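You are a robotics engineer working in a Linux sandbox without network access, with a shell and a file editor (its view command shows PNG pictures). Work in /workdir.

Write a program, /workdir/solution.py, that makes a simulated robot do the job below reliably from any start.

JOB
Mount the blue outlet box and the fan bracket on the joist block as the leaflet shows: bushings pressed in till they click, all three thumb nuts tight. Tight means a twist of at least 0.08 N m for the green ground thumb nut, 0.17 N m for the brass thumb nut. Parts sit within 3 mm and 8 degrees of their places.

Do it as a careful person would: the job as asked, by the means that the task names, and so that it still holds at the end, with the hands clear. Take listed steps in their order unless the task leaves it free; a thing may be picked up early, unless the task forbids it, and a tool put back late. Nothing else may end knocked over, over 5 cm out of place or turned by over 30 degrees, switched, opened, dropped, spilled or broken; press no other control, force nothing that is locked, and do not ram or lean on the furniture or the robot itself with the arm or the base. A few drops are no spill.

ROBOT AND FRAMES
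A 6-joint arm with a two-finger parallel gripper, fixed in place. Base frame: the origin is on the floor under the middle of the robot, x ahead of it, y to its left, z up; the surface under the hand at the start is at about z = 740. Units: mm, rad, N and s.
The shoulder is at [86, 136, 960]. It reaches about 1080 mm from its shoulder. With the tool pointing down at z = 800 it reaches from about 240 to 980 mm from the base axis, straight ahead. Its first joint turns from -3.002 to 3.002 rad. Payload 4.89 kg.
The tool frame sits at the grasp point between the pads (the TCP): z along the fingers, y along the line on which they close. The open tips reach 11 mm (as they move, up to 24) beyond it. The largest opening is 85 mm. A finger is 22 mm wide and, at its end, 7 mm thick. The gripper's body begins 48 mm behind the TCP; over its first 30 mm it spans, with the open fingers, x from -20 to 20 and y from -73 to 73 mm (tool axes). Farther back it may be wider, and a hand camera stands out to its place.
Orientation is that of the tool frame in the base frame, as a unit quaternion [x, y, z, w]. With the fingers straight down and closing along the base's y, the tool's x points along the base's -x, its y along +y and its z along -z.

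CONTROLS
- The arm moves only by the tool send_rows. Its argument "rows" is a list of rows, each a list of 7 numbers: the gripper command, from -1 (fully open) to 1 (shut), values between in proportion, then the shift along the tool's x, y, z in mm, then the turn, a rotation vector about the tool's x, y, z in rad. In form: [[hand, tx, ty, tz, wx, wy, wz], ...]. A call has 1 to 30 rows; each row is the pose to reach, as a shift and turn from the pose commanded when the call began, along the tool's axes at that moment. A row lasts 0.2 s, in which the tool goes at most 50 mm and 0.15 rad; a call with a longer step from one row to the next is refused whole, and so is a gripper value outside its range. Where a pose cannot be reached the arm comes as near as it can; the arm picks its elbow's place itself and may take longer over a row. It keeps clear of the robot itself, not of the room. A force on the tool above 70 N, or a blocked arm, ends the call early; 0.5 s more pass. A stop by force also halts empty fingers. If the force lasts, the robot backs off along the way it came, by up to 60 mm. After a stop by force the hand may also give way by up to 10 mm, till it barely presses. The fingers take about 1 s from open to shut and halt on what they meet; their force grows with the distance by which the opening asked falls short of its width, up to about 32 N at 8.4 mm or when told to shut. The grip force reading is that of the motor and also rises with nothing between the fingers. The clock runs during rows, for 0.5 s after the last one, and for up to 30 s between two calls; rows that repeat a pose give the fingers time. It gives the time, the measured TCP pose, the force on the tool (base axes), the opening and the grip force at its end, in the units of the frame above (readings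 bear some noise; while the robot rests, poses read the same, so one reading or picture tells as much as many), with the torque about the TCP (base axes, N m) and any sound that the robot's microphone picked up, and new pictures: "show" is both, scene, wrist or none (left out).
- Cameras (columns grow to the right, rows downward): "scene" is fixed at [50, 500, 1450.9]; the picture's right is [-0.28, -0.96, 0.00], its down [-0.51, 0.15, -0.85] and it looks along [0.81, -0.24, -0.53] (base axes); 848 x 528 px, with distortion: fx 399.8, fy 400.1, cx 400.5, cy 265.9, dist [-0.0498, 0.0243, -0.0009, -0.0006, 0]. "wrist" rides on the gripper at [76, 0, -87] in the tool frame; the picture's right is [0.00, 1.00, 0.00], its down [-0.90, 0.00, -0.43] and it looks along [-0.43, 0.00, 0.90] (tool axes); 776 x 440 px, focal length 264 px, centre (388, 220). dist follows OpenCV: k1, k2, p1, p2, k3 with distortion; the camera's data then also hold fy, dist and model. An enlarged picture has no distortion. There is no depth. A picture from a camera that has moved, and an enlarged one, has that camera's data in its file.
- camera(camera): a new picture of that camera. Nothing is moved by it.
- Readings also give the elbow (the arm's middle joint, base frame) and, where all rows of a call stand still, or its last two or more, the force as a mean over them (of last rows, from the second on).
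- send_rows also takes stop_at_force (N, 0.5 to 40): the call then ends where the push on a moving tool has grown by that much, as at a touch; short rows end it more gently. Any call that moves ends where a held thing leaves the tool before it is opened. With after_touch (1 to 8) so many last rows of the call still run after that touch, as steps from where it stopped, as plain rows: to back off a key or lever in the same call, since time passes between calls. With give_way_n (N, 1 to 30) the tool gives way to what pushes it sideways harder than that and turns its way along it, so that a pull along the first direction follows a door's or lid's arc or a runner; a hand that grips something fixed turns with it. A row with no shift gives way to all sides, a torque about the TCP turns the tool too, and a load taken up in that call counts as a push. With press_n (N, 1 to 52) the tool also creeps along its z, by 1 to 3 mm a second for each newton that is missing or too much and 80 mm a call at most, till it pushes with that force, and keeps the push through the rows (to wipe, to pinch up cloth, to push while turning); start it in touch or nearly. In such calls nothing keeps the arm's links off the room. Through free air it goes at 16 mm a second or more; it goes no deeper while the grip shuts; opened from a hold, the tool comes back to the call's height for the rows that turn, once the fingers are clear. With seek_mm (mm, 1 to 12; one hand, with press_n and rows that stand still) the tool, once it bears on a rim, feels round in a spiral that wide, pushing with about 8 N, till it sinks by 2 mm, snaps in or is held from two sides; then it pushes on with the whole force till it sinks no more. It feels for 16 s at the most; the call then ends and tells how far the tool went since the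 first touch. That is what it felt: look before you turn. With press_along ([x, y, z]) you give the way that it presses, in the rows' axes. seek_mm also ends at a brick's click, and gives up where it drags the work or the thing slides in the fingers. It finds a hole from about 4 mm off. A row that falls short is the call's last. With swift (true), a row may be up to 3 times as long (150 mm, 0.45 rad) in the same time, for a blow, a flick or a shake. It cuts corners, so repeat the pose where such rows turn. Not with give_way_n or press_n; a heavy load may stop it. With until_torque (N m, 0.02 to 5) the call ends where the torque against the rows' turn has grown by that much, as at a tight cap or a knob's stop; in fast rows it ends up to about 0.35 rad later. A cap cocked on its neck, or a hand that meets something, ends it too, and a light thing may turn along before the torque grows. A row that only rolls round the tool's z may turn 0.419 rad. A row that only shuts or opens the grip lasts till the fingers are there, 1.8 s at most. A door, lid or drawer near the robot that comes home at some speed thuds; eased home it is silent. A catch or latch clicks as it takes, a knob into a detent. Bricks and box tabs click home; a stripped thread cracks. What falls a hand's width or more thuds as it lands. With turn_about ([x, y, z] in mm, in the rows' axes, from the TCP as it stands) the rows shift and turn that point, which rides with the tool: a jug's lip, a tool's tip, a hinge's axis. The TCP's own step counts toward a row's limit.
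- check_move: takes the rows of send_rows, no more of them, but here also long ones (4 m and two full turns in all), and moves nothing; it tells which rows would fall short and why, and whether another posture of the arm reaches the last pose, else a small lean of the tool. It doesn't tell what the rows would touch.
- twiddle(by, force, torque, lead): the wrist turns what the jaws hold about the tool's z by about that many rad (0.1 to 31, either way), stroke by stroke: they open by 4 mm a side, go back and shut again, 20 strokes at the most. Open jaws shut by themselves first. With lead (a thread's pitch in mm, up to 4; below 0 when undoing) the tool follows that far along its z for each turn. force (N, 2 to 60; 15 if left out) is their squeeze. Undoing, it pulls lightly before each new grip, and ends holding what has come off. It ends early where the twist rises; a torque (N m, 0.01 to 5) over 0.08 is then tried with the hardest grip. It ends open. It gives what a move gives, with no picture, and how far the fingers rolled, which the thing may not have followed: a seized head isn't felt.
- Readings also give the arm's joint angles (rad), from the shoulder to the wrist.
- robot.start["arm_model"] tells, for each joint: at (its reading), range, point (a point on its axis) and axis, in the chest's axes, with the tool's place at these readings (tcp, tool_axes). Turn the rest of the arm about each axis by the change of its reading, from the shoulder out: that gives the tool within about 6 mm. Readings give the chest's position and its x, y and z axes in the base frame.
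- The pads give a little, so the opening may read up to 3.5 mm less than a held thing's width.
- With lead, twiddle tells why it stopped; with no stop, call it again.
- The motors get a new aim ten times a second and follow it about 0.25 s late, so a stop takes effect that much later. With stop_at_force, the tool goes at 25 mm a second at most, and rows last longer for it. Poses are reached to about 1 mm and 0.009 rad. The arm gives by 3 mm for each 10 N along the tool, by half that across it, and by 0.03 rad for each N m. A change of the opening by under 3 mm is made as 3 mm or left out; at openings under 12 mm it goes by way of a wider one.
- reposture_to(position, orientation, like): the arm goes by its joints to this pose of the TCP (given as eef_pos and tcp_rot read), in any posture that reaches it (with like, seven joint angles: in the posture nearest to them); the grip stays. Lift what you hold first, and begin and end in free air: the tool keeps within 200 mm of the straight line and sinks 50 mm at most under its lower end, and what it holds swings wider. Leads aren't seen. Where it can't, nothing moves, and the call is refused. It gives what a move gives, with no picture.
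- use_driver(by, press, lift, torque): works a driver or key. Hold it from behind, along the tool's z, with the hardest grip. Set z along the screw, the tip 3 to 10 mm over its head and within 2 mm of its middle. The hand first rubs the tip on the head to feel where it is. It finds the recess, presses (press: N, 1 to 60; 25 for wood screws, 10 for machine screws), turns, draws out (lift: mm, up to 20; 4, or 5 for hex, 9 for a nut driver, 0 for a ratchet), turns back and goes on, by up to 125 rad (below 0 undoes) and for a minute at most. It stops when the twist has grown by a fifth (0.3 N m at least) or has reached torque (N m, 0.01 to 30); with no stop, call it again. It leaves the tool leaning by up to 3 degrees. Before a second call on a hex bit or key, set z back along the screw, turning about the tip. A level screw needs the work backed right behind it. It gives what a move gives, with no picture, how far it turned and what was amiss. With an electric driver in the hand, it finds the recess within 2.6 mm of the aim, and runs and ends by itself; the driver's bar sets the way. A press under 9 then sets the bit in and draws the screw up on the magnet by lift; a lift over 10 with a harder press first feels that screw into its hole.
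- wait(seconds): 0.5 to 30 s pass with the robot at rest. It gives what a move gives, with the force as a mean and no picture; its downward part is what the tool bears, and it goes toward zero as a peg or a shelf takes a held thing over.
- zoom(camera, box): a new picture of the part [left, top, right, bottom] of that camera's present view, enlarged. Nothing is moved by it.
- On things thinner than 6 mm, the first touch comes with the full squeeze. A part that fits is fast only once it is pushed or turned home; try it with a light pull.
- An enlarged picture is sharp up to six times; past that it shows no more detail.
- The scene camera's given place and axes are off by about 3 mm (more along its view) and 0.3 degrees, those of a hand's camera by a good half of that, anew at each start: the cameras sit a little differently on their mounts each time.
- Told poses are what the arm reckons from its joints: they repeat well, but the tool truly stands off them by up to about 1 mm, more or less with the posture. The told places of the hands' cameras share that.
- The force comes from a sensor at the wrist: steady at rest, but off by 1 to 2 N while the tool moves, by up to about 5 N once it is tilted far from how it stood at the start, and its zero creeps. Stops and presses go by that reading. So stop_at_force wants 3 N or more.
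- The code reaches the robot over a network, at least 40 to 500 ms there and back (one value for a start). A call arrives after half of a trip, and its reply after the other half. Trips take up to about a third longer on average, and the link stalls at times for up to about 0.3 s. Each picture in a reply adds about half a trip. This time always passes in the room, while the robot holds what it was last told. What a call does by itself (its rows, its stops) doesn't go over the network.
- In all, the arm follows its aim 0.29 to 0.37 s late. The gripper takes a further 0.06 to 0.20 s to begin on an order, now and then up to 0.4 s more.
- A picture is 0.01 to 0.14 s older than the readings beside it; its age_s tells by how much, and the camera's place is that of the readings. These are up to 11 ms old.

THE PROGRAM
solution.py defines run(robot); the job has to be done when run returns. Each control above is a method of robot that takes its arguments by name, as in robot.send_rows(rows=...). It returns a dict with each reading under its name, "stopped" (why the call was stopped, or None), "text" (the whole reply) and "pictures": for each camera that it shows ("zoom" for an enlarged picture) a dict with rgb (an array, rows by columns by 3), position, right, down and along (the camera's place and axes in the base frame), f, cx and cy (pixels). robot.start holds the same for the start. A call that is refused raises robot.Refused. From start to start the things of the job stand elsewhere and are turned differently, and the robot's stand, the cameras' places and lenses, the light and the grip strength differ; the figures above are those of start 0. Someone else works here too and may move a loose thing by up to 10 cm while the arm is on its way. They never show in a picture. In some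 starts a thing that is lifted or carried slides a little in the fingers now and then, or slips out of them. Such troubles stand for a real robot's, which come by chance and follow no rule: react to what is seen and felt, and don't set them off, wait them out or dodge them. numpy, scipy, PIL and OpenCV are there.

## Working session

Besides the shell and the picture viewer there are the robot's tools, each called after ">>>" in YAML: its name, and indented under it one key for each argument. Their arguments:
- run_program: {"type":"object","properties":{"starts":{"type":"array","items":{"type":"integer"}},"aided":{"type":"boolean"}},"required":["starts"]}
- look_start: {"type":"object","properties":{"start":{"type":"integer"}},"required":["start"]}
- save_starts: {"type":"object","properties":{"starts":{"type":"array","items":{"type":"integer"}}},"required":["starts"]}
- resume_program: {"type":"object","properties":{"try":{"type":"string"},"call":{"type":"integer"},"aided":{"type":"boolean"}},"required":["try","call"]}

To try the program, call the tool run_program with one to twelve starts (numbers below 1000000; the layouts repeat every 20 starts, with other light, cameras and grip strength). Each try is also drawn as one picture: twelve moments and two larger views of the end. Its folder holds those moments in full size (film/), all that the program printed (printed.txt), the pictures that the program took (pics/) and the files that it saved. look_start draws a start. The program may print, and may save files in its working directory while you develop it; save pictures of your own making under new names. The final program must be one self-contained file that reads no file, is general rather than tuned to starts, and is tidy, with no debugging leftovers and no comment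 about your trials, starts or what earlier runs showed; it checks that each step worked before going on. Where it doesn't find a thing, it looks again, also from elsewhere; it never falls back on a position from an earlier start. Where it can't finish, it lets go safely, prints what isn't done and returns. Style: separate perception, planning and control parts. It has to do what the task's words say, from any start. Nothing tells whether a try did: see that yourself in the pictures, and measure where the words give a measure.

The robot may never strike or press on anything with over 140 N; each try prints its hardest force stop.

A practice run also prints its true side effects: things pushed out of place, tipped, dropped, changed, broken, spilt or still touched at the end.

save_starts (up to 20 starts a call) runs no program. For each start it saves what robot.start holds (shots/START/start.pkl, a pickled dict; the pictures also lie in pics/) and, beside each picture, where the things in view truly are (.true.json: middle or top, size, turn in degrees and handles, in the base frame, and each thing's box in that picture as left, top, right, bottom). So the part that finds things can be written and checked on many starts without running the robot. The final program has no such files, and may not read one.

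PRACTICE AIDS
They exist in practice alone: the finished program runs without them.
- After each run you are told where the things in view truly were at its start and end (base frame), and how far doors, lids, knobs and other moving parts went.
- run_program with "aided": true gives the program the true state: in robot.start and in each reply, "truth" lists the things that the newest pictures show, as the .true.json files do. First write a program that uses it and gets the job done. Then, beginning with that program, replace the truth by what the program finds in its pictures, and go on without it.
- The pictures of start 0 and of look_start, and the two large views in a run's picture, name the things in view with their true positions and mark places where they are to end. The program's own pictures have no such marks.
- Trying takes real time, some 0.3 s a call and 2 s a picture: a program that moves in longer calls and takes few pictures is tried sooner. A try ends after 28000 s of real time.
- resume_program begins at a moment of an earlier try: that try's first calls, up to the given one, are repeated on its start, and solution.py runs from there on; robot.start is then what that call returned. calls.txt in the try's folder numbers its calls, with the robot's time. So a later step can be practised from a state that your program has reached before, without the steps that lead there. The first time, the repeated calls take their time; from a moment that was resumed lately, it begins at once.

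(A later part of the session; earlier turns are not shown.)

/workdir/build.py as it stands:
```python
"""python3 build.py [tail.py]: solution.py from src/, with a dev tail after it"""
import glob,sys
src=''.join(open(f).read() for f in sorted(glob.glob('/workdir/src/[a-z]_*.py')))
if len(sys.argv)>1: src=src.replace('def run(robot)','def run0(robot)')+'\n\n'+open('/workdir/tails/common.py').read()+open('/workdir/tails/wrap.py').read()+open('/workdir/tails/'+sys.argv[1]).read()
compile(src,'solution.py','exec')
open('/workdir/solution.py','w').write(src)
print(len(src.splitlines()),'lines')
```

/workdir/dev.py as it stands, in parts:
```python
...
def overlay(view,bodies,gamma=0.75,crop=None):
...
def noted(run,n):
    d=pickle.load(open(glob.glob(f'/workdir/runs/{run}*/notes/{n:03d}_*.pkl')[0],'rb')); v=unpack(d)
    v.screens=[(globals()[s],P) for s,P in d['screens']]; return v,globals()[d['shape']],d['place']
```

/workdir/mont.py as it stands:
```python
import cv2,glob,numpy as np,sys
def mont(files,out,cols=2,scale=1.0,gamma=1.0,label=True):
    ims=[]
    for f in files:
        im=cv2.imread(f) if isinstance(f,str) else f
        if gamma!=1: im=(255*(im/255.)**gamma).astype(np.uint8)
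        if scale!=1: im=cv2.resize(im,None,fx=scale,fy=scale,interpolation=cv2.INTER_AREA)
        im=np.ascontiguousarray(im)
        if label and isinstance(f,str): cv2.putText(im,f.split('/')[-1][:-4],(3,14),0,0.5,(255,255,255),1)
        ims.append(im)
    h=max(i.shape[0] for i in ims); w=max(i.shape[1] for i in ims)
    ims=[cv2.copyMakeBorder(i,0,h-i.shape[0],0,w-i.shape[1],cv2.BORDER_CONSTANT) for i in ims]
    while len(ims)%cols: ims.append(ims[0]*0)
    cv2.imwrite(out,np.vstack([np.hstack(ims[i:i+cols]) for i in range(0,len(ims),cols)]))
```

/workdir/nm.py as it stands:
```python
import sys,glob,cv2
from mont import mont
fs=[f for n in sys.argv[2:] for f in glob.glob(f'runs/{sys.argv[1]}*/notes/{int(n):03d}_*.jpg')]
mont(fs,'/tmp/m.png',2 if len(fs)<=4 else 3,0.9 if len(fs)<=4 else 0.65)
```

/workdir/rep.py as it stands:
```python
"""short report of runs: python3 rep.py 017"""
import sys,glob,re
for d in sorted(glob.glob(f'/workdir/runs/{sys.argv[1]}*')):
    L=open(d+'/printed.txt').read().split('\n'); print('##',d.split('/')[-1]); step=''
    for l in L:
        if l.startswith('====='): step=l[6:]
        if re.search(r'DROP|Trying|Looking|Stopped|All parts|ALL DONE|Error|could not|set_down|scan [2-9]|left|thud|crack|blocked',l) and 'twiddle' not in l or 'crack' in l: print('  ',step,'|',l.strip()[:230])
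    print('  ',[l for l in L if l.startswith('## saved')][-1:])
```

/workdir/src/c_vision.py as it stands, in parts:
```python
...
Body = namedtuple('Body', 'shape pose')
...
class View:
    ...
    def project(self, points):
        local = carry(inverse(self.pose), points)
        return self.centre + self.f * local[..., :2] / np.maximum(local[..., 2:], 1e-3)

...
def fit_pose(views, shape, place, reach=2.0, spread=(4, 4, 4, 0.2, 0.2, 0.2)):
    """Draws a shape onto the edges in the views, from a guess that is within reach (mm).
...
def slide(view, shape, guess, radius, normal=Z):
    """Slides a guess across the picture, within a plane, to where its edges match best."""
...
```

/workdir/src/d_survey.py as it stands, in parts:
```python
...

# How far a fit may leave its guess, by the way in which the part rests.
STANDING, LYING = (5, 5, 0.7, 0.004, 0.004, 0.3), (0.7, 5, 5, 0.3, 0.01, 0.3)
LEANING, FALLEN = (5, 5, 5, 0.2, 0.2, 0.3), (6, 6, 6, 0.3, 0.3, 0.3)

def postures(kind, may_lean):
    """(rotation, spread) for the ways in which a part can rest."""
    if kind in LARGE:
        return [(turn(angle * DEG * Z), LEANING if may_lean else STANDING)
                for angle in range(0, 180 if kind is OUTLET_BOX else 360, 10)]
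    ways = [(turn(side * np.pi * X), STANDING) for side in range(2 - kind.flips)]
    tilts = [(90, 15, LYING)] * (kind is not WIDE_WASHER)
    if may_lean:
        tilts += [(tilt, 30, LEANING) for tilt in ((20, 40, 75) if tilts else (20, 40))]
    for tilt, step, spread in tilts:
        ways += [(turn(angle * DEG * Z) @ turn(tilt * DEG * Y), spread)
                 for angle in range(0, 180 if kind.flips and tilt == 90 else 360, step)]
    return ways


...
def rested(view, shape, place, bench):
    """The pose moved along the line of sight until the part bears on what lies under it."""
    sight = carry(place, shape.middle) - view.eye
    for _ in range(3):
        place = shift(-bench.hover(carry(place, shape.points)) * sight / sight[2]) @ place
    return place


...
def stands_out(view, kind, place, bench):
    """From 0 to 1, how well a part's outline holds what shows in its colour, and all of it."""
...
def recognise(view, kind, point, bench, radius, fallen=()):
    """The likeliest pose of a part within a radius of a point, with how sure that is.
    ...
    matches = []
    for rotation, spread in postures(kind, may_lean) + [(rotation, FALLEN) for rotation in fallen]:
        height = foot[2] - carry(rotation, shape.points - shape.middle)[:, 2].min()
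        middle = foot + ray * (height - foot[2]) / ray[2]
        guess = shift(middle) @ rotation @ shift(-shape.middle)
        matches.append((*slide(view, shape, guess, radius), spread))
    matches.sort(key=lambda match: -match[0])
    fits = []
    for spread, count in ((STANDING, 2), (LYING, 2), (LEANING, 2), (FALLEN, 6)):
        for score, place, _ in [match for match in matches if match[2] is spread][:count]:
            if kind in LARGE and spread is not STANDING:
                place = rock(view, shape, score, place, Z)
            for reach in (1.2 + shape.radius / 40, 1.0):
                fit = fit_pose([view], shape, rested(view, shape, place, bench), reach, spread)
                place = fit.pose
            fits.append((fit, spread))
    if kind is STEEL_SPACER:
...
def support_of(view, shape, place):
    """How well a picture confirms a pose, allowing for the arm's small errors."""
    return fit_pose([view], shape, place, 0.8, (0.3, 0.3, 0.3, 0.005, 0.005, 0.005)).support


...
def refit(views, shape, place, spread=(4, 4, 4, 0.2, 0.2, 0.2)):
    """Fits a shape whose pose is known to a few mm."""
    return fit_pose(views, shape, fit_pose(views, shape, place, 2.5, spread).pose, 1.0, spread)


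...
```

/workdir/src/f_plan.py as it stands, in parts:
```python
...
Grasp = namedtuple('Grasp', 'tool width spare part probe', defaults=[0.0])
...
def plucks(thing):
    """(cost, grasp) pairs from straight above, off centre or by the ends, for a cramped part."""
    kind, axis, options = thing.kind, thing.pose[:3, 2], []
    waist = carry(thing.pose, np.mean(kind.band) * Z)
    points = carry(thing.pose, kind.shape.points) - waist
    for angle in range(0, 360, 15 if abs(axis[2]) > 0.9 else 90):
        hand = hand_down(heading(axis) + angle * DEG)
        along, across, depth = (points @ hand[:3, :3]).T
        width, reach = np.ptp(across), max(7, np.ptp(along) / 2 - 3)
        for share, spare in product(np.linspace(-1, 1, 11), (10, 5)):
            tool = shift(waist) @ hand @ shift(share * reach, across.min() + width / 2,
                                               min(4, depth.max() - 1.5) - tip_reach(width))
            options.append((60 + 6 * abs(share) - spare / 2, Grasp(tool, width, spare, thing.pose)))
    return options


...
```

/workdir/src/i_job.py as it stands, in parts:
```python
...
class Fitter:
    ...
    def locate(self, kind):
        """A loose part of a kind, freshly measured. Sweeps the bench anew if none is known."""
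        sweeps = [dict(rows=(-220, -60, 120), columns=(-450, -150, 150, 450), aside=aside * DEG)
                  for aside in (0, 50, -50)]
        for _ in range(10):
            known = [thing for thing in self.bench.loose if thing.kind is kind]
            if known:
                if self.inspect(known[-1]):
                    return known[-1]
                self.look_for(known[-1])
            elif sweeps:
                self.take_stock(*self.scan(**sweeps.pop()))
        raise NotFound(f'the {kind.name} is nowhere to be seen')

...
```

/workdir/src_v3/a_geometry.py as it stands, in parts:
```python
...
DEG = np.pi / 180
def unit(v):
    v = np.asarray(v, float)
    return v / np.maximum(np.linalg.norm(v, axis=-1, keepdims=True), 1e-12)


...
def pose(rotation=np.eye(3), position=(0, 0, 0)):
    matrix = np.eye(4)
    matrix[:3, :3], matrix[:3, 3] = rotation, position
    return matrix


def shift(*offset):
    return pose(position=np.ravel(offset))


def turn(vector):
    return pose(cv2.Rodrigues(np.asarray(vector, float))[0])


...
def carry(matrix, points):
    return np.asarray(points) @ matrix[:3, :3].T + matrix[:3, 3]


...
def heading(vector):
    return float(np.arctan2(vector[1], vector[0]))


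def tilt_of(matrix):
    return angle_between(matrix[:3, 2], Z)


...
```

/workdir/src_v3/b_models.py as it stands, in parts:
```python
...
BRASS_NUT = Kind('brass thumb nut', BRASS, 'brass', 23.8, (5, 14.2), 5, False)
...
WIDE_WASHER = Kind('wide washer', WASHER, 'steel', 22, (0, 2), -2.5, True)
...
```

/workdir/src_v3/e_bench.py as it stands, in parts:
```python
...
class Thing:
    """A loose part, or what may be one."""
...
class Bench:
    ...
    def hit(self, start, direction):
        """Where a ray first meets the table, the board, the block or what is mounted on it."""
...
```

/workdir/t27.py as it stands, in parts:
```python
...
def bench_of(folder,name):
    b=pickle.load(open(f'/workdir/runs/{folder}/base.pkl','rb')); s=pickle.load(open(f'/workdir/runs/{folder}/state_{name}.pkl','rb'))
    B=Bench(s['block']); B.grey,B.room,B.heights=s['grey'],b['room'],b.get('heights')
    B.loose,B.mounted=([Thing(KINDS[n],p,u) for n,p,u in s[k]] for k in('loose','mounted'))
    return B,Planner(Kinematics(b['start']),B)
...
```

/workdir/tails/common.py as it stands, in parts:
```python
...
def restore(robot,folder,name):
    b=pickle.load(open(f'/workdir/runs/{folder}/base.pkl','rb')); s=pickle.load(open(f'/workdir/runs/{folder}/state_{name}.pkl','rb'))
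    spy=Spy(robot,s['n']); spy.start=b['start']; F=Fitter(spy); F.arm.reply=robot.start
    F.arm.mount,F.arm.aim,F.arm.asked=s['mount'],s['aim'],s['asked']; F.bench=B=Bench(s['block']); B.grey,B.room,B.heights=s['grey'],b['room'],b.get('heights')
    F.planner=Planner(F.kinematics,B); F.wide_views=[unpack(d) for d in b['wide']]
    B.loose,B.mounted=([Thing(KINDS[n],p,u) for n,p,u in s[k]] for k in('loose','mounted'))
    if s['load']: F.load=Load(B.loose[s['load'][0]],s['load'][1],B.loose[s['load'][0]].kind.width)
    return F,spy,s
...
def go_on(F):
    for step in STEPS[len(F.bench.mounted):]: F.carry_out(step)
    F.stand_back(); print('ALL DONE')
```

```bash
cd /workdir && python3 rep.py 038; grep -n -i "brass" runs/038_start132/printed.txt | cut -c1-200 | head -30
```

```text
## 038_start128
   2 cable bushing real 829s | set_down 211
   4 steel spacer real 1014s | set_down 307
   7 rubber isolator real 1219s | set_down 413
   10 wide washer real 1467s | scan 2 () {'rows': (-220, -60, 120), 'columns': (-450, -150, 150, 450), 'aside': -0.8726646259971648}
   11 brass thumb nut real 1601s | Trying again: the brass thumb nut has moved.
   11 brass thumb nut real 1601s | scan 3 ([np.float64(28.94493636229663)], [np.float64(-295.37750196052315)], np.float64(0.0)) {}
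   12 brass thumb nut real 2231s | All parts are mounted; the bushings have clicked and the nuts are tight.
   ['## saved step12 at call 688, pics 229, t=2095.8']
## 038_start130
   12 brass thumb nut real 1882s | All parts are mounted; the bushings have clicked and the nuts are tight.
   ['## saved step12 at call 521, pics 170, t=1639.3']
## 038_start132
   1 green ground thumb nut real 460s | Trying again: the green ground thumb nut has moved.
   1 green ground thumb nut real 460s | scan 2 ([np.float64(10.507877430545932)], [np.float64(339.64879735430173)], np.float64(0.0)) {}
   11 brass thumb nut real 1541s | [477] send_rows {} 18 p [586.4, -554.0, 917.3] F [-1.4, 1.1, -0.6] T [-0.14, -0.25, 0.01] o 15.3 0.0 heard: thud | stopped in row 7: the held thing left the tool; the commanded pose is now the measured one
   11 brass thumb nut real 1541s | Trying again: the move was cut short: stopped in row 7: the held thing left the tool; the commanded pose is now the measured one.
   11 brass thumb nut real 1541s | scan 3 ([np.float64(37.8009418396598)], [np.float64(-264.826906959115)], np.float64(0.0)) {}
   11 brass thumb nut real 1541s | set_down 515
   11 brass thumb nut real 1541s | set_down 530
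   11 brass thumb nut real 1541s | set_down 546
   11 brass thumb nut real 1541s | set_down 561
   11 brass thumb nut real 1541s | set_down 579
   11 brass thumb nut real 1541s | Trying again: the brass thumb nut does not stay upright.
   11 brass thumb nut real 1541s | [598] send_rows {} 6 p [375.3, -474.7, 792.8] F [-0.8, 1.0, -1.8] T [-0.17, -0.09, 0.07] o 14.8 0.1 stopped in row 6: the held thing left the tool; the commanded pose is now the measured one
   11 brass thumb nut real 1541s | Trying again: the move was cut short: stopped in row 6: the held thing left the tool; the commanded pose is now the measured one.
   11 brass thumb nut real 1541s | scan 4 ([np.float64(-171.21387978561404)], [np.float64(-200.41611561343575)], np.float64(0.0)) {}
   11 brass thumb nut real 1541s | scan 5 ([np.float64(-171.21387978561404)], [np.float64(-200.41611561343575)], np.float64(1.3962634015954636)) {}
   11 brass thumb nut real 1541s | scan 6 ([np.float64(-171.21387978561404)], [np.float64(-200.41611561343575)], np.float64(-0.8726646259971648)) {}
   12 brass thumb nut real 2452s | scan 7 () {'rows': (-220, -60, 120), 'columns': (-450, -150, 150, 450), 'aside': -0.8726646259971648}
   12 brass thumb nut real 2452s | scan 8 () {'rows': (-220, -60, 120), 'columns': (-450, -150, 150, 450), 'aside': 0.8726646259971648}
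   12 brass thumb nut real 2452s | scan 9 () {'rows': (-220, -60, 120), 'columns': (-450, -150, 150, 450), 'aside': 0.0}
   12 brass thumb nut real 2452s | Stopped: the brass thumb nut is nowhere to be seen. Not mounted: brass thumb nut.
   ['## saved step11 at call 670, pics 227, t=2125.3']
## 038_start133
   4 steel spacer real 946s | [256] send_rows {} 22 p [739.2, -125.6, 935.7] F [0.0, 0.4, 0.2] T [-0.01, -0.01, 0.0] o 5.4 0.0 heard: thud | stopped in row 10: the held thing left the tool; the commanded pose is now the measured one
   4 steel spacer real 946s | Trying again: the move was cut short: stopped in row 10: the held thing left the tool; the commanded pose is now the measured one.
   4 steel spacer real 946s | scan 2 ([np.float64(191.83278846540838)], [np.float64(164.1603278261385)], np.float64(0.0)) {}
   4 steel spacer real 946s | scan 3 ([np.float64(191.83278846540838)], [np.float64(164.1603278261385)], np.float64(1.3962634015954636)) {}
   4 steel spacer real 946s | set_down 311
   12 brass thumb nut real 2036s | All parts are mounted; the bushings have clicked and the nuts are tight.
   ['## saved step12 at call 587, pics 198, t=1923.4']
9:  cand brass thumb nut [ 518. -585.  756.] T0 0.77
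10:  inspect [7, 8] brass thumb nut [ 518.3 -584.1  755. ] [ 518.33 -584.14  747.51] T0.0 Y-1.0 sure 0.74 hover -0.6 guesses [0, 0]
11:  cand brass thumb nut [ 578. -585.  756.] T0 0.75
12:  inspect [9, 10] brass thumb nut [ 578.3 -584.3  754.9] [ 578.28 -584.25  747.44] T0.0 Y-0.0 sure 0.73 hover -0.6 guesses [0, 0]
170:===== 11 brass thumb nut real 1541s
172:  inspect [136, 137] brass thumb nut [ 578.7 -584.2  754.7] [ 578.74 -584.24  747.24] T0.0 Y-0.1 sure 0.70 hover -0.8 guesses [0, 0]
178:  inspect [141, 142] brass thumb nut [ 594.1 -538.2  756.6] [ 594.06 -538.16  749.05] T0.0 Y-0.0 sure 0.00 hover 1.0 guesses [0, 0]
180:  inspect [145, 146] brass thumb nut [ 593.7 -539.2  753.3] [ 593.64 -539.18  745.78] T0.0 Y-0.2 sure 0.00 hover -2.3 guesses [0, 0]
182:  cand brass thumb nut [ 675. -530.  757.] T8 0.76
183:  inspect [147, 148] brass thumb nut [ 677.5 -530.   755. ] [ 677.45 -529.86  762.46] T179.2 Y0.1 sure 0.60 hover -0.8 guesses [180, 180]
184:  inspect [149, 150] brass thumb nut [ 677.5 -529.9  755.1] [ 677.53 -529.8   762.58] T179.5 Y0.1 sure 0.61 hover -0.6 guesses [180, 180]
189:  inspect [152, 153] brass thumb nut [ 402.5 -536.5  746. ] [ 402.46 -536.44  753.54] T179.4 Y-0.1 sure 0.63 hover -0.6 guesses [180, 180]
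195:  inspect [155, 156] brass thumb nut [ 401.5 -534.5  747. ] [ 401.48 -534.45  754.46] T180.0 Y-1.4 sure 0.68 hover 0.4 guesses [180, 180]
201:  inspect [158, 159] brass thumb nut [ 377.  -518.7  746.1] [ 376.97 -518.64  753.59] T179.8 Y-1.1 sure 0.61 hover -0.5 guesses [180, 180]
207:  inspect [161, 162] brass thumb nut [ 378.1 -499.6  745.8] [ 378.11 -499.59  753.32] T179.6 Y-7.8 sure 0.63 hover -0.8 guesses [180, 180]
213:Trying again: the brass thumb nut does not stay upright.
215:  inspect [166, 167] brass thumb nut [ 377.4 -490.   750.8] [ 378.36 -497.43  750.79] T90.1 Y6.8 sure 0.65 hover -0.2 guesses [90, 90]
220:  inspect [170, 171] brass thumb nut [ 379.4 -508.5  748.5] [ 379.   -507.72  741.07] T6.5 Y0.1 sure 0.15 hover 1.1 guesses [180, 0]
222:  cand brass thumb nut [ 383. -512.  751.] T90 0.54
223:  inspect [172, 173] brass thumb nut [ 384.  -511.9  745.9] [ 384.21 -512.02  753.42] T178.2 Y0.1 sure 0.20 hover -1.0 guesses [90, 180]
225:  cand brass thumb nut [ 385. -513.  747.] T0 0.67
226:  inspect [174, 175] brass thumb nut [ 383.6 -510.4  746. ] [ 383.24 -510.3   753.48] T177.3 Y0.3 sure 0.17 hover -1.1 guesses [180, 90]
228:  inspect [176, 177] brass thumb nut [ 518.4 -584.3  755.3] [ 518.36 -584.27  747.82] T0.0 Y-0.5 sure 0.76 hover -0.3 guesses [0, 0]
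241:===== 12 brass thumb nut real 2452s
245:  cand brass thumb nut [ 535. -878.  751.] T90 0.28
246:  inspect [185, 186] brass thumb nut [ 557.  -878.3  750.4] [ 564.34 -879.98  750.22] T88.3 Y169.7 sure 0.00 hover -0.6 guesses [180, 90]
248:  cand brass thumb nut [ 385. -512.  747.] T0 0.50
249:  cand brass thumb nut [ 384. -513.  747.] T0 0.49
250:  cand brass thumb nut [ 384. -513.  747.] T0 0.49
251:Stopped: the brass thumb nut is nowhere to be seen. Not mounted: brass thumb nut.
```

```bash
cd /workdir && sed -n '183,227p' runs/038_start132/printed.txt | cut -c1-210; cat nm.py | head -1; python3 nm.py 038_start132 170 171 172 173 174 175
```

```text
  inspect [147, 148] brass thumb nut [ 677.5 -530.   755. ] [ 677.45 -529.86  762.46] T179.2 Y0.1 sure 0.60 hover -0.8 guesses [180, 180]
  inspect [149, 150] brass thumb nut [ 677.5 -529.9  755.1] [ 677.53 -529.8   762.58] T179.5 Y0.1 sure 0.61 hover -0.6 guesses [180, 180]
  grasp lean 180 tilt 0 facing -43 open 23.8+10 probe 0.0 at [ 677.53 -529.89  773.4 ]
  held 151 [ 0.31 -0.12 11.04] was [ 0.21  0.07 11.02] rot [ 0.14 -0.08 -0.  ] sup 0.55 free [ 0.38 -0.14 10.92] [ 0.38 -0.19 -2.95] open 23.9
  set_down 515
  set down done 519
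  inspect [152, 153] brass thumb nut [ 402.5 -536.5  746. ] [ 402.46 -536.44  753.54] T179.4 Y-0.1 sure 0.63 hover -0.6 guesses [180, 180]
  grasp lean 179 tilt 0 facing -59 open 23.8+10 probe 0.0 at [ 402.54 -536.52  764.36]
  held 154 [ 0.22 -0.14 11.4 ] was [ 0.09 -0.03 11.36] rot [ 0.33 -0.16 -0.  ] sup 0.57 free [ 0.54 -0.14 10.92] [ 0.79 -0.67  0.  ] open 23.9
  set_down 530
   [532] send_rows {'stop_at_force': 3} 24 p [391.5, -520.7, 766.4] F [-1.2, 2.7, 0.2] T [-0.29, -0.11, -0.05] o 23.9 33.1 stopped in row 24: the force on the tool changed by as much as was asked; the commanded
  set down done 534
  inspect [155, 156] brass thumb nut [ 401.5 -534.5  747. ] [ 401.48 -534.45  754.46] T180.0 Y-1.4 sure 0.68 hover 0.4 guesses [180, 180]
  grasp lean 180 tilt 0 facing -49 open 23.8+10 probe 0.0 at [ 401.47 -534.46  765.37]
  held 157 [ 0.47 -0.1  11.46] was [ 0.51  0.01 11.14] rot [ 0.01 -0.15  0.  ] sup 0.58 free [ 0.26 -0.11 11.75] [ 0.08 -0.28  2.02] open 23.9
  set_down 546
   [548] send_rows {'stop_at_force': 3} 24 p [380.1, -547.1, 762.1] F [-1.3, 1.2, 1.3] T [-0.17, -0.18, -0.04] o 23.9 40.2 stopped in row 24: the force on the tool changed by as much as was asked; the commanded
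  set down done 550
  inspect [158, 159] brass thumb nut [ 377.  -518.7  746.1] [ 376.97 -518.64  753.59] T179.8 Y-1.1 sure 0.61 hover -0.5 guesses [180, 180]
  grasp lean 180 tilt 0 facing -59 open 23.8+10 probe 0.0 at [ 376.93 -518.66  764.46]
  held 160 [-0.2  -0.11 10.64] was [-0.25  0.04 10.61] rot [0.05 0.05 0.  ] sup 0.61 free [-0.14 -0.12 10.55] [0.2  0.07 4.95] open 23.7
  set_down 561
   [563] send_rows {'stop_at_force': 3} 24 p [380.2, -526.0, 761.8] F [-1.4, 1.6, 0.2] T [-0.06, -0.19, -0.05] o 23.7 40.5 stopped in row 24: the force on the tool changed by as much as was asked; the commanded
  set down done 565
  inspect [161, 162] brass thumb nut [ 378.1 -499.6  745.8] [ 378.11 -499.59  753.32] T179.6 Y-7.8 sure 0.63 hover -0.8 guesses [180, 180]
  grasp lean 144 tilt 36 facing -6 open 23.8+12 probe 0.0 at [ 370.72 -498.79  766.02]
  held 163 [ 0.72 -0.09 14.25] was [ 0.95  0.   14.56] rot [ 0.07 -0.09  0.  ] sup 0.54 free [ 0.65 -0.16 14.36] [ 0.24 -0.17  2.03] open 23.9
  set_down 579
   [581] send_rows {'stop_at_force': 3} 24 p [382.0, -510.3, 760.9] F [-2.4, 2.2, 0.5] T [-0.2, -0.26, -0.13] o 23.9 33.4 stopped in row 24: the force on the tool changed by as much as was asked; the commanded 
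  set down done 583
Trying again: the brass thumb nut does not stay upright.
  block [164, 165] [ 0.09  0.1  -0.  ] T0.0 Y0.0 sup 0.87 box [-0.7  -0.87  0.27] T0.6 Y0.2
  inspect [166, 167] brass thumb nut [ 377.4 -490.   750.8] [ 378.36 -497.43  750.79] T90.1 Y6.8 sure 0.65 hover -0.2 guesses [90, 90]
  grasp lean 60 tilt 30 facing -82 open 23.8+12 probe 0.0 at [ 375.35 -474.68  767.79]
   [598] send_rows {} 6 p [375.3, -474.7, 792.8] F [-0.8, 1.0, -1.8] T [-0.17, -0.09, 0.07] o 14.8 0.1 stopped in row 6: the held thing left the tool; the commanded pose is now the measured one
Trying again: the move was cut short: stopped in row 6: the held thing left the tool; the commanded pose is now the measured one.
  block [168, 169] [ 0.14  0.14 -0.  ] T0.0 Y0.0 sup 0.85 box [-0.82 -1.01  0.26] T0.4 Y0.2
  inspect [170, 171] brass thumb nut [ 379.4 -508.5  748.5] [ 379.   -507.72  741.07] T6.5 Y0.1 sure 0.15 hover 1.1 guesses [180, 0]
  scan 4 ([np.float64(-171.21387978561404)], [np.float64(-200.41611561343575)], np.float64(0.0)) {}
  cand brass thumb nut [ 383. -512.  751.] T90 0.54
  inspect [172, 173] brass thumb nut [ 384.  -511.9  745.9] [ 384.21 -512.02  753.42] T178.2 Y0.1 sure 0.20 hover -1.0 guesses [90, 180]
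  scan 5 ([np.float64(-171.21387978561404)], [np.float64(-200.41611561343575)], np.float64(1.3962634015954636)) {}
  cand brass thumb nut [ 385. -513.  747.] T0 0.67
  inspect [174, 175] brass thumb nut [ 383.6 -510.4  746. ] [ 383.24 -510.3   753.48] T177.3 Y0.3 sure 0.17 hover -1.1 guesses [180, 90]
  scan 6 ([np.float64(-171.21387978561404)], [np.float64(-200.41611561343575)], np.float64(-0.8726646259971648)) {}
import sys,glob,cv2
```

View /tmp/m.png

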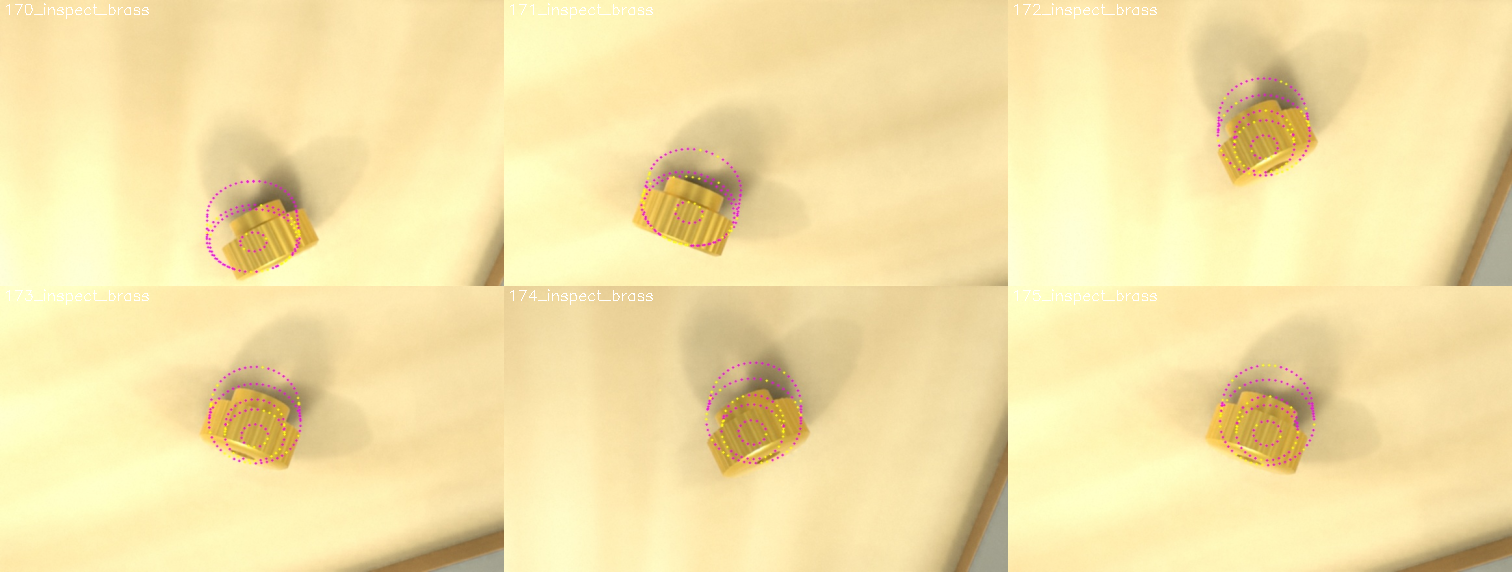

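```bash
cd /workdir && sed -n 5,40p dev.py | cut -c1-220; cat > t30.py <<'E'
exec(open('/workdir/t27.py').read().split("if __name__")[0])
B,P=bench_of('038_start132','step11')
for n in range(170,176):
    v,_,pl=noted('038_start132',n); pt=np.array([384,-513,751.])
    kind=BRASS_NUT; shape=kind.shape
    ray=unit(pt-v.eye); foot=B.hit(v.eye,ray); M=[]
    for rotation,spread in postures(kind,False):
        height = foot[2] - carry(rotation, shape.points - shape.middle)[:, 2].min()
        middle = foot + ray * (height - foot[2]) / ray[2]
        guess = shift(middle) @ rotation @ shift(-shape.middle)
        M.append((*slide(v, shape, guess, 16), spread))
    M.sort(key=lambda m:-m[0]); print('view',n)
    for sc,p,sp in M[:7]:
        f=fit_pose([v],shape,rested(v,shape,p,B),1.5,sp); f=fit_pose([v],shape,rested(v,shape,f.pose,B),1.0,sp)
        print(f'  {sc:.1f} T{tilt_of(p)/DEG:.0f} H{heading(p[:3,2])/DEG:.0f}',carry(p,shape.middle),f'-> H{heading(f.pose[:3,2])/DEG:.0f} sup {f.support:.2f} merit {f.merit:.0f} so {stands_out(v,kind,f.pose,B):.2f}')
    t=recognise(v,kind,pt,B,16); print('  =>',t.middle,tilt_of(t.pose)/DEG,t.sureness)
E
python3 t30.py
```

```text
from mont import mont
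np.set_printoptions(precision=2,suppress=True,linewidth=200)
def overlay(view,bodies,gamma=0.75,crop=None):
    im=(255*(view.rgb[:,:,::-1]/255.)**gamma).astype('u1').copy()
    for shape,place in bodies:
        p,t=visible_edges(view,shape,place)
        if not len(p): continue
        px,n=draw_edges(view,place,p,t); o,w=find_edges(view,px,n,3)
        for q,ww,oo in zip(px,w,o): cv2.circle(im,tuple(int(x) for x in np.round(q*16)),20,(0,255,255) if ww>0.2 and abs(oo)<1.5 else (255,0,255),-1,cv2.LINE_AA,4)
    if crop:
        c=view.project(carry(bodies[0][1],bodies[0][0].middle)); x=int(np.clip(c[0]-crop/2,0,im.shape[1]-crop)); im=im[:,x:x+crop]
    return im
def curve_report(views,shape,place,reach=5):
    """per-curve offsets"""
    for piece in shape.solids+shape.cuts+shape.inserts:
        for k,(pts,tan) in enumerate(piece.curves(shape.step/2)):
            if not len(pts): continue
            ok0=np.abs(shape.distance(pts))<0.31
            A=[];b=[]
            if isinstance(piece,Cone): d1=np.cross(tan,Z); d2=np.tile(Z,(len(pts),1))
            elif abs(tan[0,2])>0.9: d1=np.tile(X,(len(pts),1)); d2=np.tile(Y,(len(pts),1))
            else: d1=np.cross(tan,Z); d2=np.tile(Z,(len(pts),1))
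            for v in views:
                s=ok0&~shape.hides(pts,carry(inverse(place),v.eye))&v.holds(v.project(carry(place,pts)),4)
                if not s.any(): continue
                o,w,own,_=edge_equations(v,place,pts[s],tan[s],reach)
                cols=[(own[:,:3]*d1[s]).sum(1),(own[:,:3]*d2[s]).sum(1)]
                if isinstance(piece,Cone): cols+=[own[:,0],own[:,1]] if (piece.x or piece.y) else []
                A.append(np.array(cols).T*np.sqrt(w)[:,None]); b.append(o*np.sqrt(w))
            if not A: continue
            A=np.vstack(A);b=np.concatenate(b); n=(np.abs(A).sum(1)>0).sum()
            if n<6: continue
            x=np.linalg.solve(A.T@A+np.eye(A.shape[1]),A.T@b)
            desc=f"circle@{piece.x},{piece.y} r={(piece.r0,piece.r1)[k]} z={(piece.z0,piece.z1)[k]}" if isinstance(piece,Cone) else f"line {pts.mean(0)} n{d1[0]}"
            print('  ',desc,'->',x,f'n={n}/{len(b)}')
def fit_dims(views,build,dims,place,lens=False,reaches=(12,10,8,6,4,4,3,3,3),corr=np.eye(4),level=False,fixed=()):
view 170
  45.0 T0 H0 [ 383.87 -506.8   746.57] -> H85 sup 0.18 merit -39 so 0.73
  40.8 T180 H-90 [ 383.67 -510.3   746.57] -> H-41 sup 0.21 merit -37 so 0.77
  36.1 T90 H120 [ 385.04 -505.94  750.96] -> H118 sup 0.19 merit -38 so 0.67
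  27.6 T90 H75 [ 382.51 -512.34  750.96] -> H80 sup 0.21 merit -35 so 0.99
  27.5 T90 H60 [ 377.73 -512.97  750.96] -> H60 sup 0.20 merit -36 so 0.65
  27.4 T90 H135 [ 387.58 -504.76  750.96] -> H133 sup 0.19 merit -37 so 0.64
  26.8 T90 H105 [ 384.19 -509.49  750.96] -> H105 sup 0.14 merit -45 so 0.88
  => [ 384.84 -505.19  750.96] 89.97724576690113 0.12018709885729005
view 171
  41.3 T0 H0 [ 381.04 -511.22  746.57] -> H-42 sup 0.17 merit -41 so 0.83
  37.9 T180 H-90 [ 384.48 -513.68  746.57] -> H28 sup 0.17 merit -43 so 0.89
  36.1 T90 H135 [ 380.87 -509.99  750.96] -> H132 sup 0.19 merit -37 so 0.77
  33.5 T90 H150 [ 382.12 -506.94  750.96] -> H146 sup 0.15 merit -43 so 0.65
  25.5 T90 H-45 [ 378.02 -508.59  750.96] -> H-42 sup 0.22 merit -35 so 0.85
  21.8 T90 H165 [ 385.07 -506.14  750.96] -> H167 sup 0.12 merit -47 so 0.68
  21.8 T90 H-30 [ 378.48 -509.54  750.96] -> H-33 sup 0.17 merit -44 so 0.83
  => [ 382.16 -506.81  750.96] 90.05336886213811 0.09557490863913257
view 172
  48.4 T0 H0 [ 385.49 -508.46  746.57] -> H7 sup 0.20 merit -36 so 0.78
  35.4 T180 H-90 [ 383.58 -509.45  746.57] -> H172 sup 0.23 merit -33 so 0.78
  30.3 T90 H75 [ 383.42 -513.86  750.96] -> H79 sup 0.23 merit -32 so 1.00
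  28.3 T90 H30 [ 388.22 -504.32  750.96] -> H27 sup 0.18 merit -39 so 0.62
  27.6 T90 H90 [ 384.18 -514.55  750.96] -> H89 sup 0.19 merit -37 so 1.00
  24.5 T90 H180 [ 379.2  -512.07  750.96] -> H-175 sup 0.17 merit -46 so 0.80
  23.9 T90 H105 [ 384.97 -509.87  750.96] -> H102 sup 0.18 merit -39 so 0.93
  => [ 388.11 -505.23  750.96] 89.93832400985707 0.11369838982854813
view 173
  47.4 T0 H0 [ 380.7  -511.6   746.57] -> H-17 sup 0.18 merit -39 so 0.84
  39.0 T180 H-90 [ 382.52 -513.13  746.57] -> H110 sup 0.21 merit -36 so 0.88
  30.8 T90 H180 [ 387.45 -505.01  750.96] -> H178 sup 0.17 merit -40 so 0.60
  30.0 T90 H150 [ 383.25 -509.05  750.96] -> H147 sup 0.16 merit -42 so 0.89
  29.9 T90 H135 [ 381.77 -510.59  750.96] -> H136 sup 0.18 merit -39 so 0.97
  24.9 T90 H-45 [ 380.67 -509.39  750.96] -> H-44 sup 0.20 merit -40 so 1.00
  24.2 T90 H165 [ 387.58 -514.56  750.96] -> H169 sup 0.22 merit -33 so 0.96
  => [ 386.99 -504.94  750.96] 90.00330092394243 0.10425638254816316
view 174
  47.8 T0 H0 [ 384.77 -508.71  746.57] -> H-117 sup 0.15 merit -43 so 0.87
  33.1 T180 H-90 [ 383.55 -509.61  746.57] -> H110 sup 0.25 merit -31 so 0.80
  29.9 T90 H75 [ 383.35 -513.11  750.96] -> H75 sup 0.19 merit -37 so 0.99
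  28.6 T90 H90 [ 384.83 -514.45  750.96] -> H89 sup 0.21 merit -34 so 1.00
  24.9 T90 H120 [ 385.86 -506.87  750.96] -> H122 sup 0.16 merit -41 so 0.74
  24.9 T90 H30 [ 387.1  -501.73  750.96] -> H29 sup 0.14 merit -44 so 0.52
  23.8 T90 H180 [ 388.1  -504.43  750.96] -> H-177 sup 0.13 merit -47 so 0.65
  => [ 383.22 -509.88  746.57] 179.99335441376888 0.19553543731769624
view 175
  45.9 T0 H0 [ 380.83 -511.64  746.57] -> H-29 sup 0.16 merit -41 so 0.86
  37.7 T180 H-90 [ 383.83 -512.22  746.57] -> H98 sup 0.22 merit -35 so 0.91
  31.0 T90 H150 [ 382.75 -510.33  750.96] -> H143 sup 0.15 merit -43 so 0.94
  29.7 T90 H180 [ 388.09 -505.47  750.96] -> H-175 sup 0.14 merit -44 so 0.61
  29.0 T90 H135 [ 381.56 -511.23  750.96] -> H138 sup 0.17 merit -40 so 0.97
  26.3 T90 H-45 [ 380.74 -509.47  750.96] -> H-43 sup 0.20 merit -39 so 1.00
  23.1 T90 H165 [ 387.5  -514.53  750.96] -> H160 sup 0.18 merit -39 so 0.99
  => [ 387.55 -505.92  750.96] 89.92301154537482 0.08715693762982482
```

```bash
cd /workdir && cat > t31.py <<'E'
exec(open('/workdir/t27.py').read().split("if __name__")[0])
B,P=bench_of('038_start132','step11'); ims=[]
kind=BRASS_NUT; shape=kind.shape
vs=[noted('038_start132',n)[0] for n in range(172,176)]
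for H in (103,-77):
    p=shift(384,-513,751)@turn(H*DEG*Z)@turn(np.pi/2*Y)@shift(-shape.middle)
    f=refit(vs,shape,p); print(H,f.support,f.merit,carry(f.pose,shape.middle),tilt_of(f.pose)/DEG,heading(f.pose[:3,2])/DEG,[ (round(slide(v,shape,f.pose,1)[0],1),round(support_of(v,shape,f.pose),2)) for v in vs])
    for k,v in enumerate(vs[:2]):
        im=overlay(v,[Body(shape,f.pose)],gamma=1.5); c=v.project(carry(f.pose,shape.middle)).astype(int)
        cv2.imwrite(f'/tmp/o{H}{k}.jpg',cv2.resize(im[max(0,c[1]-110):c[1]+110,c[0]-130:c[0]+130],None,fx=2,fy=2)); ims.append(f'/tmp/o{H}{k}.jpg')
mont(ims,'/tmp/m.png',2,1)
E
python3 t31.py
```

```text
103 0.13307260060667123 -183.50096424873738 [ 384.55 -513.77  749.21] 95.62318714008754 109.38664151620549 [(np.float64(13.4), np.float64(0.18)), (np.float64(3.0), np.float64(0.11)), (np.float64(13.7), np.float64(0.16)), (np.float64(3.6), np.float64(0.12))]
-77 0.22230470206697636 -141.85417061227375 [ 385.01 -512.24  751.05] 100.04715985602452 -73.01936527474656 [(np.float64(19.2), np.float64(0.21)), (np.float64(26.0), np.float64(0.24)), (np.float64(19.4), np.float64(0.23)), (np.float64(26.1), np.float64(0.21))]
```

View /tmp/m.png

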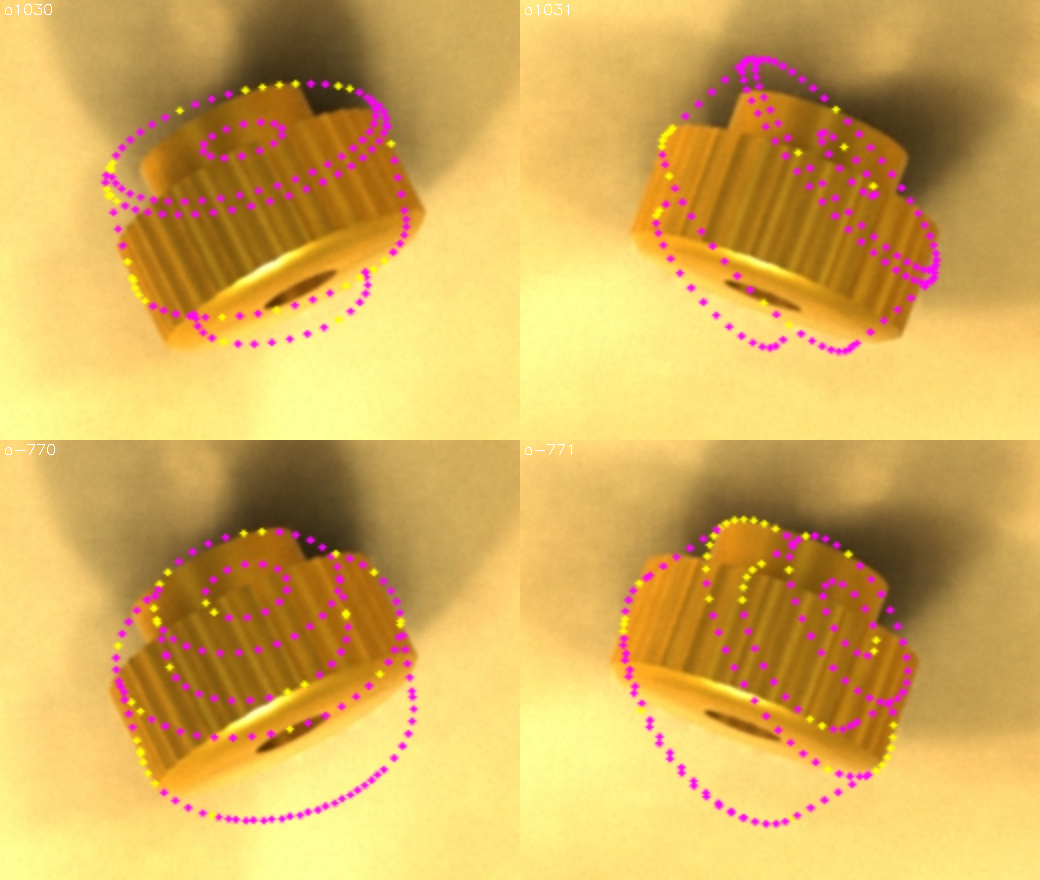

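```bash
cd /workdir && python3 - <<'E'
def sub(f,a,b,n=1):
    f='src/'+f; s=open(f).read(); assert s.count(a)==n,(f,a,s.count(a)); open(f,'w').write(s.replace(a,b))
sub('d_survey.py','''    tilts = [(90, 15, LYING)] * (kind is not WIDE_WASHER)
    if may_lean:
        tilts += [(tilt, 30, LEANING) for tilt in ((20, 40, 75) if tilts else (20, 40))]
''','''    tilts = [(90, 15, LYING)] * (kind is not WIDE_WASHER)
    if not kind.flips:
        collar, rim = kind.shape.solids[:2]
        tilts.append((np.arctan2(rim.z0, rim.r0 - collar.r0) / DEG, 15, PROPPED))
    if may_lean:
        leans = (20, 40) + (75,) * (kind is not WIDE_WASHER) + (110, 135, 160) * (not kind.flips)
        tilts += [(tilt, 30, LEANING) for tilt in leans]
''')
sub('d_survey.py','''# How far a fit may leave its guess, by the way in which the part rests.
STANDING, LYING = (5, 5, 0.7, 0.004, 0.004, 0.3), (0.7, 5, 5, 0.3, 0.01, 0.3)
''','''# How far a fit may leave its guess, by the way in which the part rests (propped: on its collar).
STANDING, LYING = (5, 5, 0.7, 0.004, 0.004, 0.3), (0.7, 5, 5, 0.3, 0.01, 0.3)
PROPPED = (5, 5, 5, 0.3, 0.02, 0.3)
''')
sub('d_survey.py','((STANDING, 2), (LYING, 2), (LEANING, 2), (FALLEN, 6))','((STANDING, 2), (LYING, 3), (PROPPED, 3), (LEANING, 3), (FALLEN, 6))')
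sub('f_plan.py','''            options.append((60 + 6 * abs(share) - spare / 2, Grasp(tool, width, spare, thing.pose)))
''','''            options.append((90 + 6 * abs(share) - spare / 2, Grasp(tool, width, spare, thing.pose)))
''')
sub('i_job.py','''            elif sweeps:
''','''            elif sweeps:
                self.bench.mistaken.clear()
''')
E
python3 t30.py | grep -A0 "=>"
```

```text
  => [ 383.77 -511.81  750.05] 52.83437808844044 0.7377625084727518
--
  => [ 383.81 -512.5   749.98] 52.0500426551479 0.7624281752355031
--
  => [ 384.22 -512.23  749.95] 51.82544887935288 0.684907918778894
--
  => [ 383.65 -512.38  749.94] 51.79763333755107 0.6663134843779926
--
  => [ 384.04 -511.87  749.96] 51.80234745928464 0.6556538488969507
--
  => [ 383.84 -512.73  749.95] 51.80704563763349 0.6426730785164261
```

```bash
cd /workdir && cat > tails/res.py <<'E'
def run(robot):
    F,spy,s=restore(robot,'038_start132','step11'); spy.n=670; A=F.arm
    F.bench.loose.append(Thing(BRASS_NUT,shift(384,-512,742)))
    try: go_on(F)
    except Trouble as e: print('STOP',e)
E
python3 build.py res.py
```

```text
2357 lines
```

>>> resume_program:
  try: "runs/038_start132"
  call: 670

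```text
start 132: the program ran to its end; ended at 2439 s after 64 calls; force stops 0; side effects: none; picture: runs/039_start132/film.png
truly, at the start (base frame, mm): blue outlet box middle [618.0, -78.0, 768.0], turned -90.0 degrees; steel spacer middle [610.0, 116.0, 758.0], turned 101.0 degrees; rubber isolator middle [513.0, -626.0, 753.0], turned -166.0 degrees; wide washer middle [578.0, -520.0, 759.0], turned -90.0 degrees; steel spacer middle [661.0, -332.0, 767.0], turned 81.0 degrees; rubber isolator middle [350.0, -604.0, 744.0], turned -113.0 degrees; wide washer middle [518.0, -520.0, 759.0], turned -90.0 degrees; ball seat bracket middle [626.0, -659.0, 772.0], turned 6.0 degrees; green ground thumb nut middle [558.0, 50.0, 756.0], turned 25.0 degrees; cable bushing middle [470.0, 60.0, 758.0], turned 80.0 degrees; brass thumb nut middle [578.0, -585.0, 756.0], turned 90.0 degrees; cable bushing middle [479.0, -97.0, 758.0], turned -178.0 degrees; brass thumb nut middle [518.0, -585.0, 756.0], turned 90.0 degrees; teal t-shirt middle [430.0, 380.0, 762.0], its own corners (two of the hem, then the upper outer ends) [[379.0, 357.0, 743.0], [434.0, 386.0, 742.0], [462.0, 318.0, 741.0], [386.0, 495.0, 741.0]], the middle of its top edge [475.0, 415.0, 742.0], 22% lying open
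truly, at the end (base frame, mm): blue outlet box middle [548.0, -292.0, 814.0], turned -90.0 degrees; steel spacer middle [591.0, -333.0, 816.0], turned 56.0 degrees; wide washer middle [590.0, -332.0, 847.0], turned -83.0 degrees; steel spacer middle [506.0, -248.0, 816.0], turned 73.0 degrees; wide washer middle [507.0, -248.0, 847.0], turned -66.0 degrees; ball seat bracket middle [548.0, -290.0, 868.0], turned -45.0 degrees; green ground thumb nut middle [548.0, -292.0, 810.0], turned 41.0 degrees; brass thumb nut middle [506.0, -249.0, 855.0], turned -73.0 degrees; cable bushing middle [520.0, -320.0, 801.0], turned -115.0 degrees; brass thumb nut middle [591.0, -332.0, 855.0], turned 92.0 degrees; joist block middle [549.0, -290.0, 803.0], turned -90.0 degrees; grey kit board middle [573.0, -290.0, 751.0], turned -90.0 degrees; outlet box leaflet middle [851.0, -318.0, 873.0], turned -91.0 degrees
===== 12 brass thumb nut real 2051s
  block [1, 2] [-0.21  0.01 -0.  ] T0.0 Y-0.2 sup 0.80 box [-0.27 -0.59  0.14] T0.9 Y0.5
  inspect [3, 4] brass thumb nut [ 384.  -512.7  749.4] [ 380.14 -508.28  744.68] T51.3 Y-53.3 sure 0.64 hover -0.5 guesses [52, 52]
  grasp lean 36 tilt 15 facing -48 open 23.8+12 probe 0.0 at [ 391.59 -521.1   767.11]
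  held 5 [10.53 -0.13 26.25] was [10.55  0.   26.02] rot [0.24 0.41 0.  ] sup 0.60 free [10.33 -0.13 26.56] [0.46 0.41 2.04] open 23.9
  set_down 689
   [691] send_rows {'stop_at_force': 3} 24 p [376.5, -505.6, 766.0] F [-1.2, 1.7, 0.4] T [-0.17, -0.16, 0.02] o 23.9 33.5 stopped in row 24: the force on the tool changed by as much as was asked; the commanded pose now lies on the r
  set down done 693
  inspect [6, 7] brass thumb nut [ 379.9 -510.9  746.4] [ 379.88 -510.91  738.89] T0.0 Y0.1 sure 0.64 hover -0.2 guesses [0, 0]
  grasp lean 0 tilt 0 facing -47 open 23.8+12 probe 0.0 at [ 379.88 -510.91  768.3 ]
  held 8 [ 0.38 -0.13 29.14] was [ 0.28 -0.   29.52] rot [ 0.1  -0.26  0.  ] sup 0.59 free [ 0.52 -0.26 28.94] [-0.37 -0.36 -3.62] open 23.7
  held 9 [ 0.57 -0.13 28.79] was [ 0.38 -0.13 29.14] rot [-0.03 -0.24  0.  ] sup 0.56 free [ 0.89 -0.13 28.33] [-0.02 -0.4  -3.62] open 23.7
  drift 10 [-0.4  -0.19  0.  ] sup 0.64
  height 15.30 lateral [-0.04 -0.09]
   [710] send_rows {'stop_at_force': 6} 12 p [506.5, -248.3, 882.3] F [-1.1, 1.3, 0.0] T [-0.13, -0.16, 0.02] o 23.7 40.0 stopped in row 8: the force on the tool changed by as much as was asked; the commanded pose now lies on the ro
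  height 6.40 lateral [0.07 0.26]
   [711] twiddle {'by': 12, 'force': 15, 'torque': 0.23, 'lead': 1.0} 0 p [505.6, -248.8, 880.8] F [-0.7, 1.3, -1.3] T [-0.15, -0.13, 0.01] o 35.6 0.0 mean force: [-0.28, 1.14, -1.62] | fingers rolled: 12.008 | strokes: 5
   [722] twiddle {'by': 15, 'force': 15, 'torque': 0.23, 'lead': 0.25} 0 p [506.0, -248.4, 877.6] F [-1.8, 1.2, -1.3] T [-0.13, -0.3, 0.02] o 34.9 0.1 mean force: [-1.42, 1.05, -1.24] | fingers rolled: 14.992 | strokes: 6
   [725] twiddle {'by': 15, 'force': 15, 'torque': 0.23, 'lead': 0.25} 0 p [505.8, -248.3, 878.2] F [-1.2, 0.7, -0.9] T [-0.1, -0.21, 0.01] o 34.9 0.0 mean force: [-1.5, 0.6, -1.19] | fingers rolled: 10.716 | strokes: 6 | stopped: the twist at the wrist rose to the torque asked for
  check [11, 12] [ 0.93  0.27 -0.44] T1.5 Y3.4 sup 0.57 in block [-41.46  41.58  52.56]
## saved step12 at call 732, pics 13, t=2432.4
ALL DONE
```

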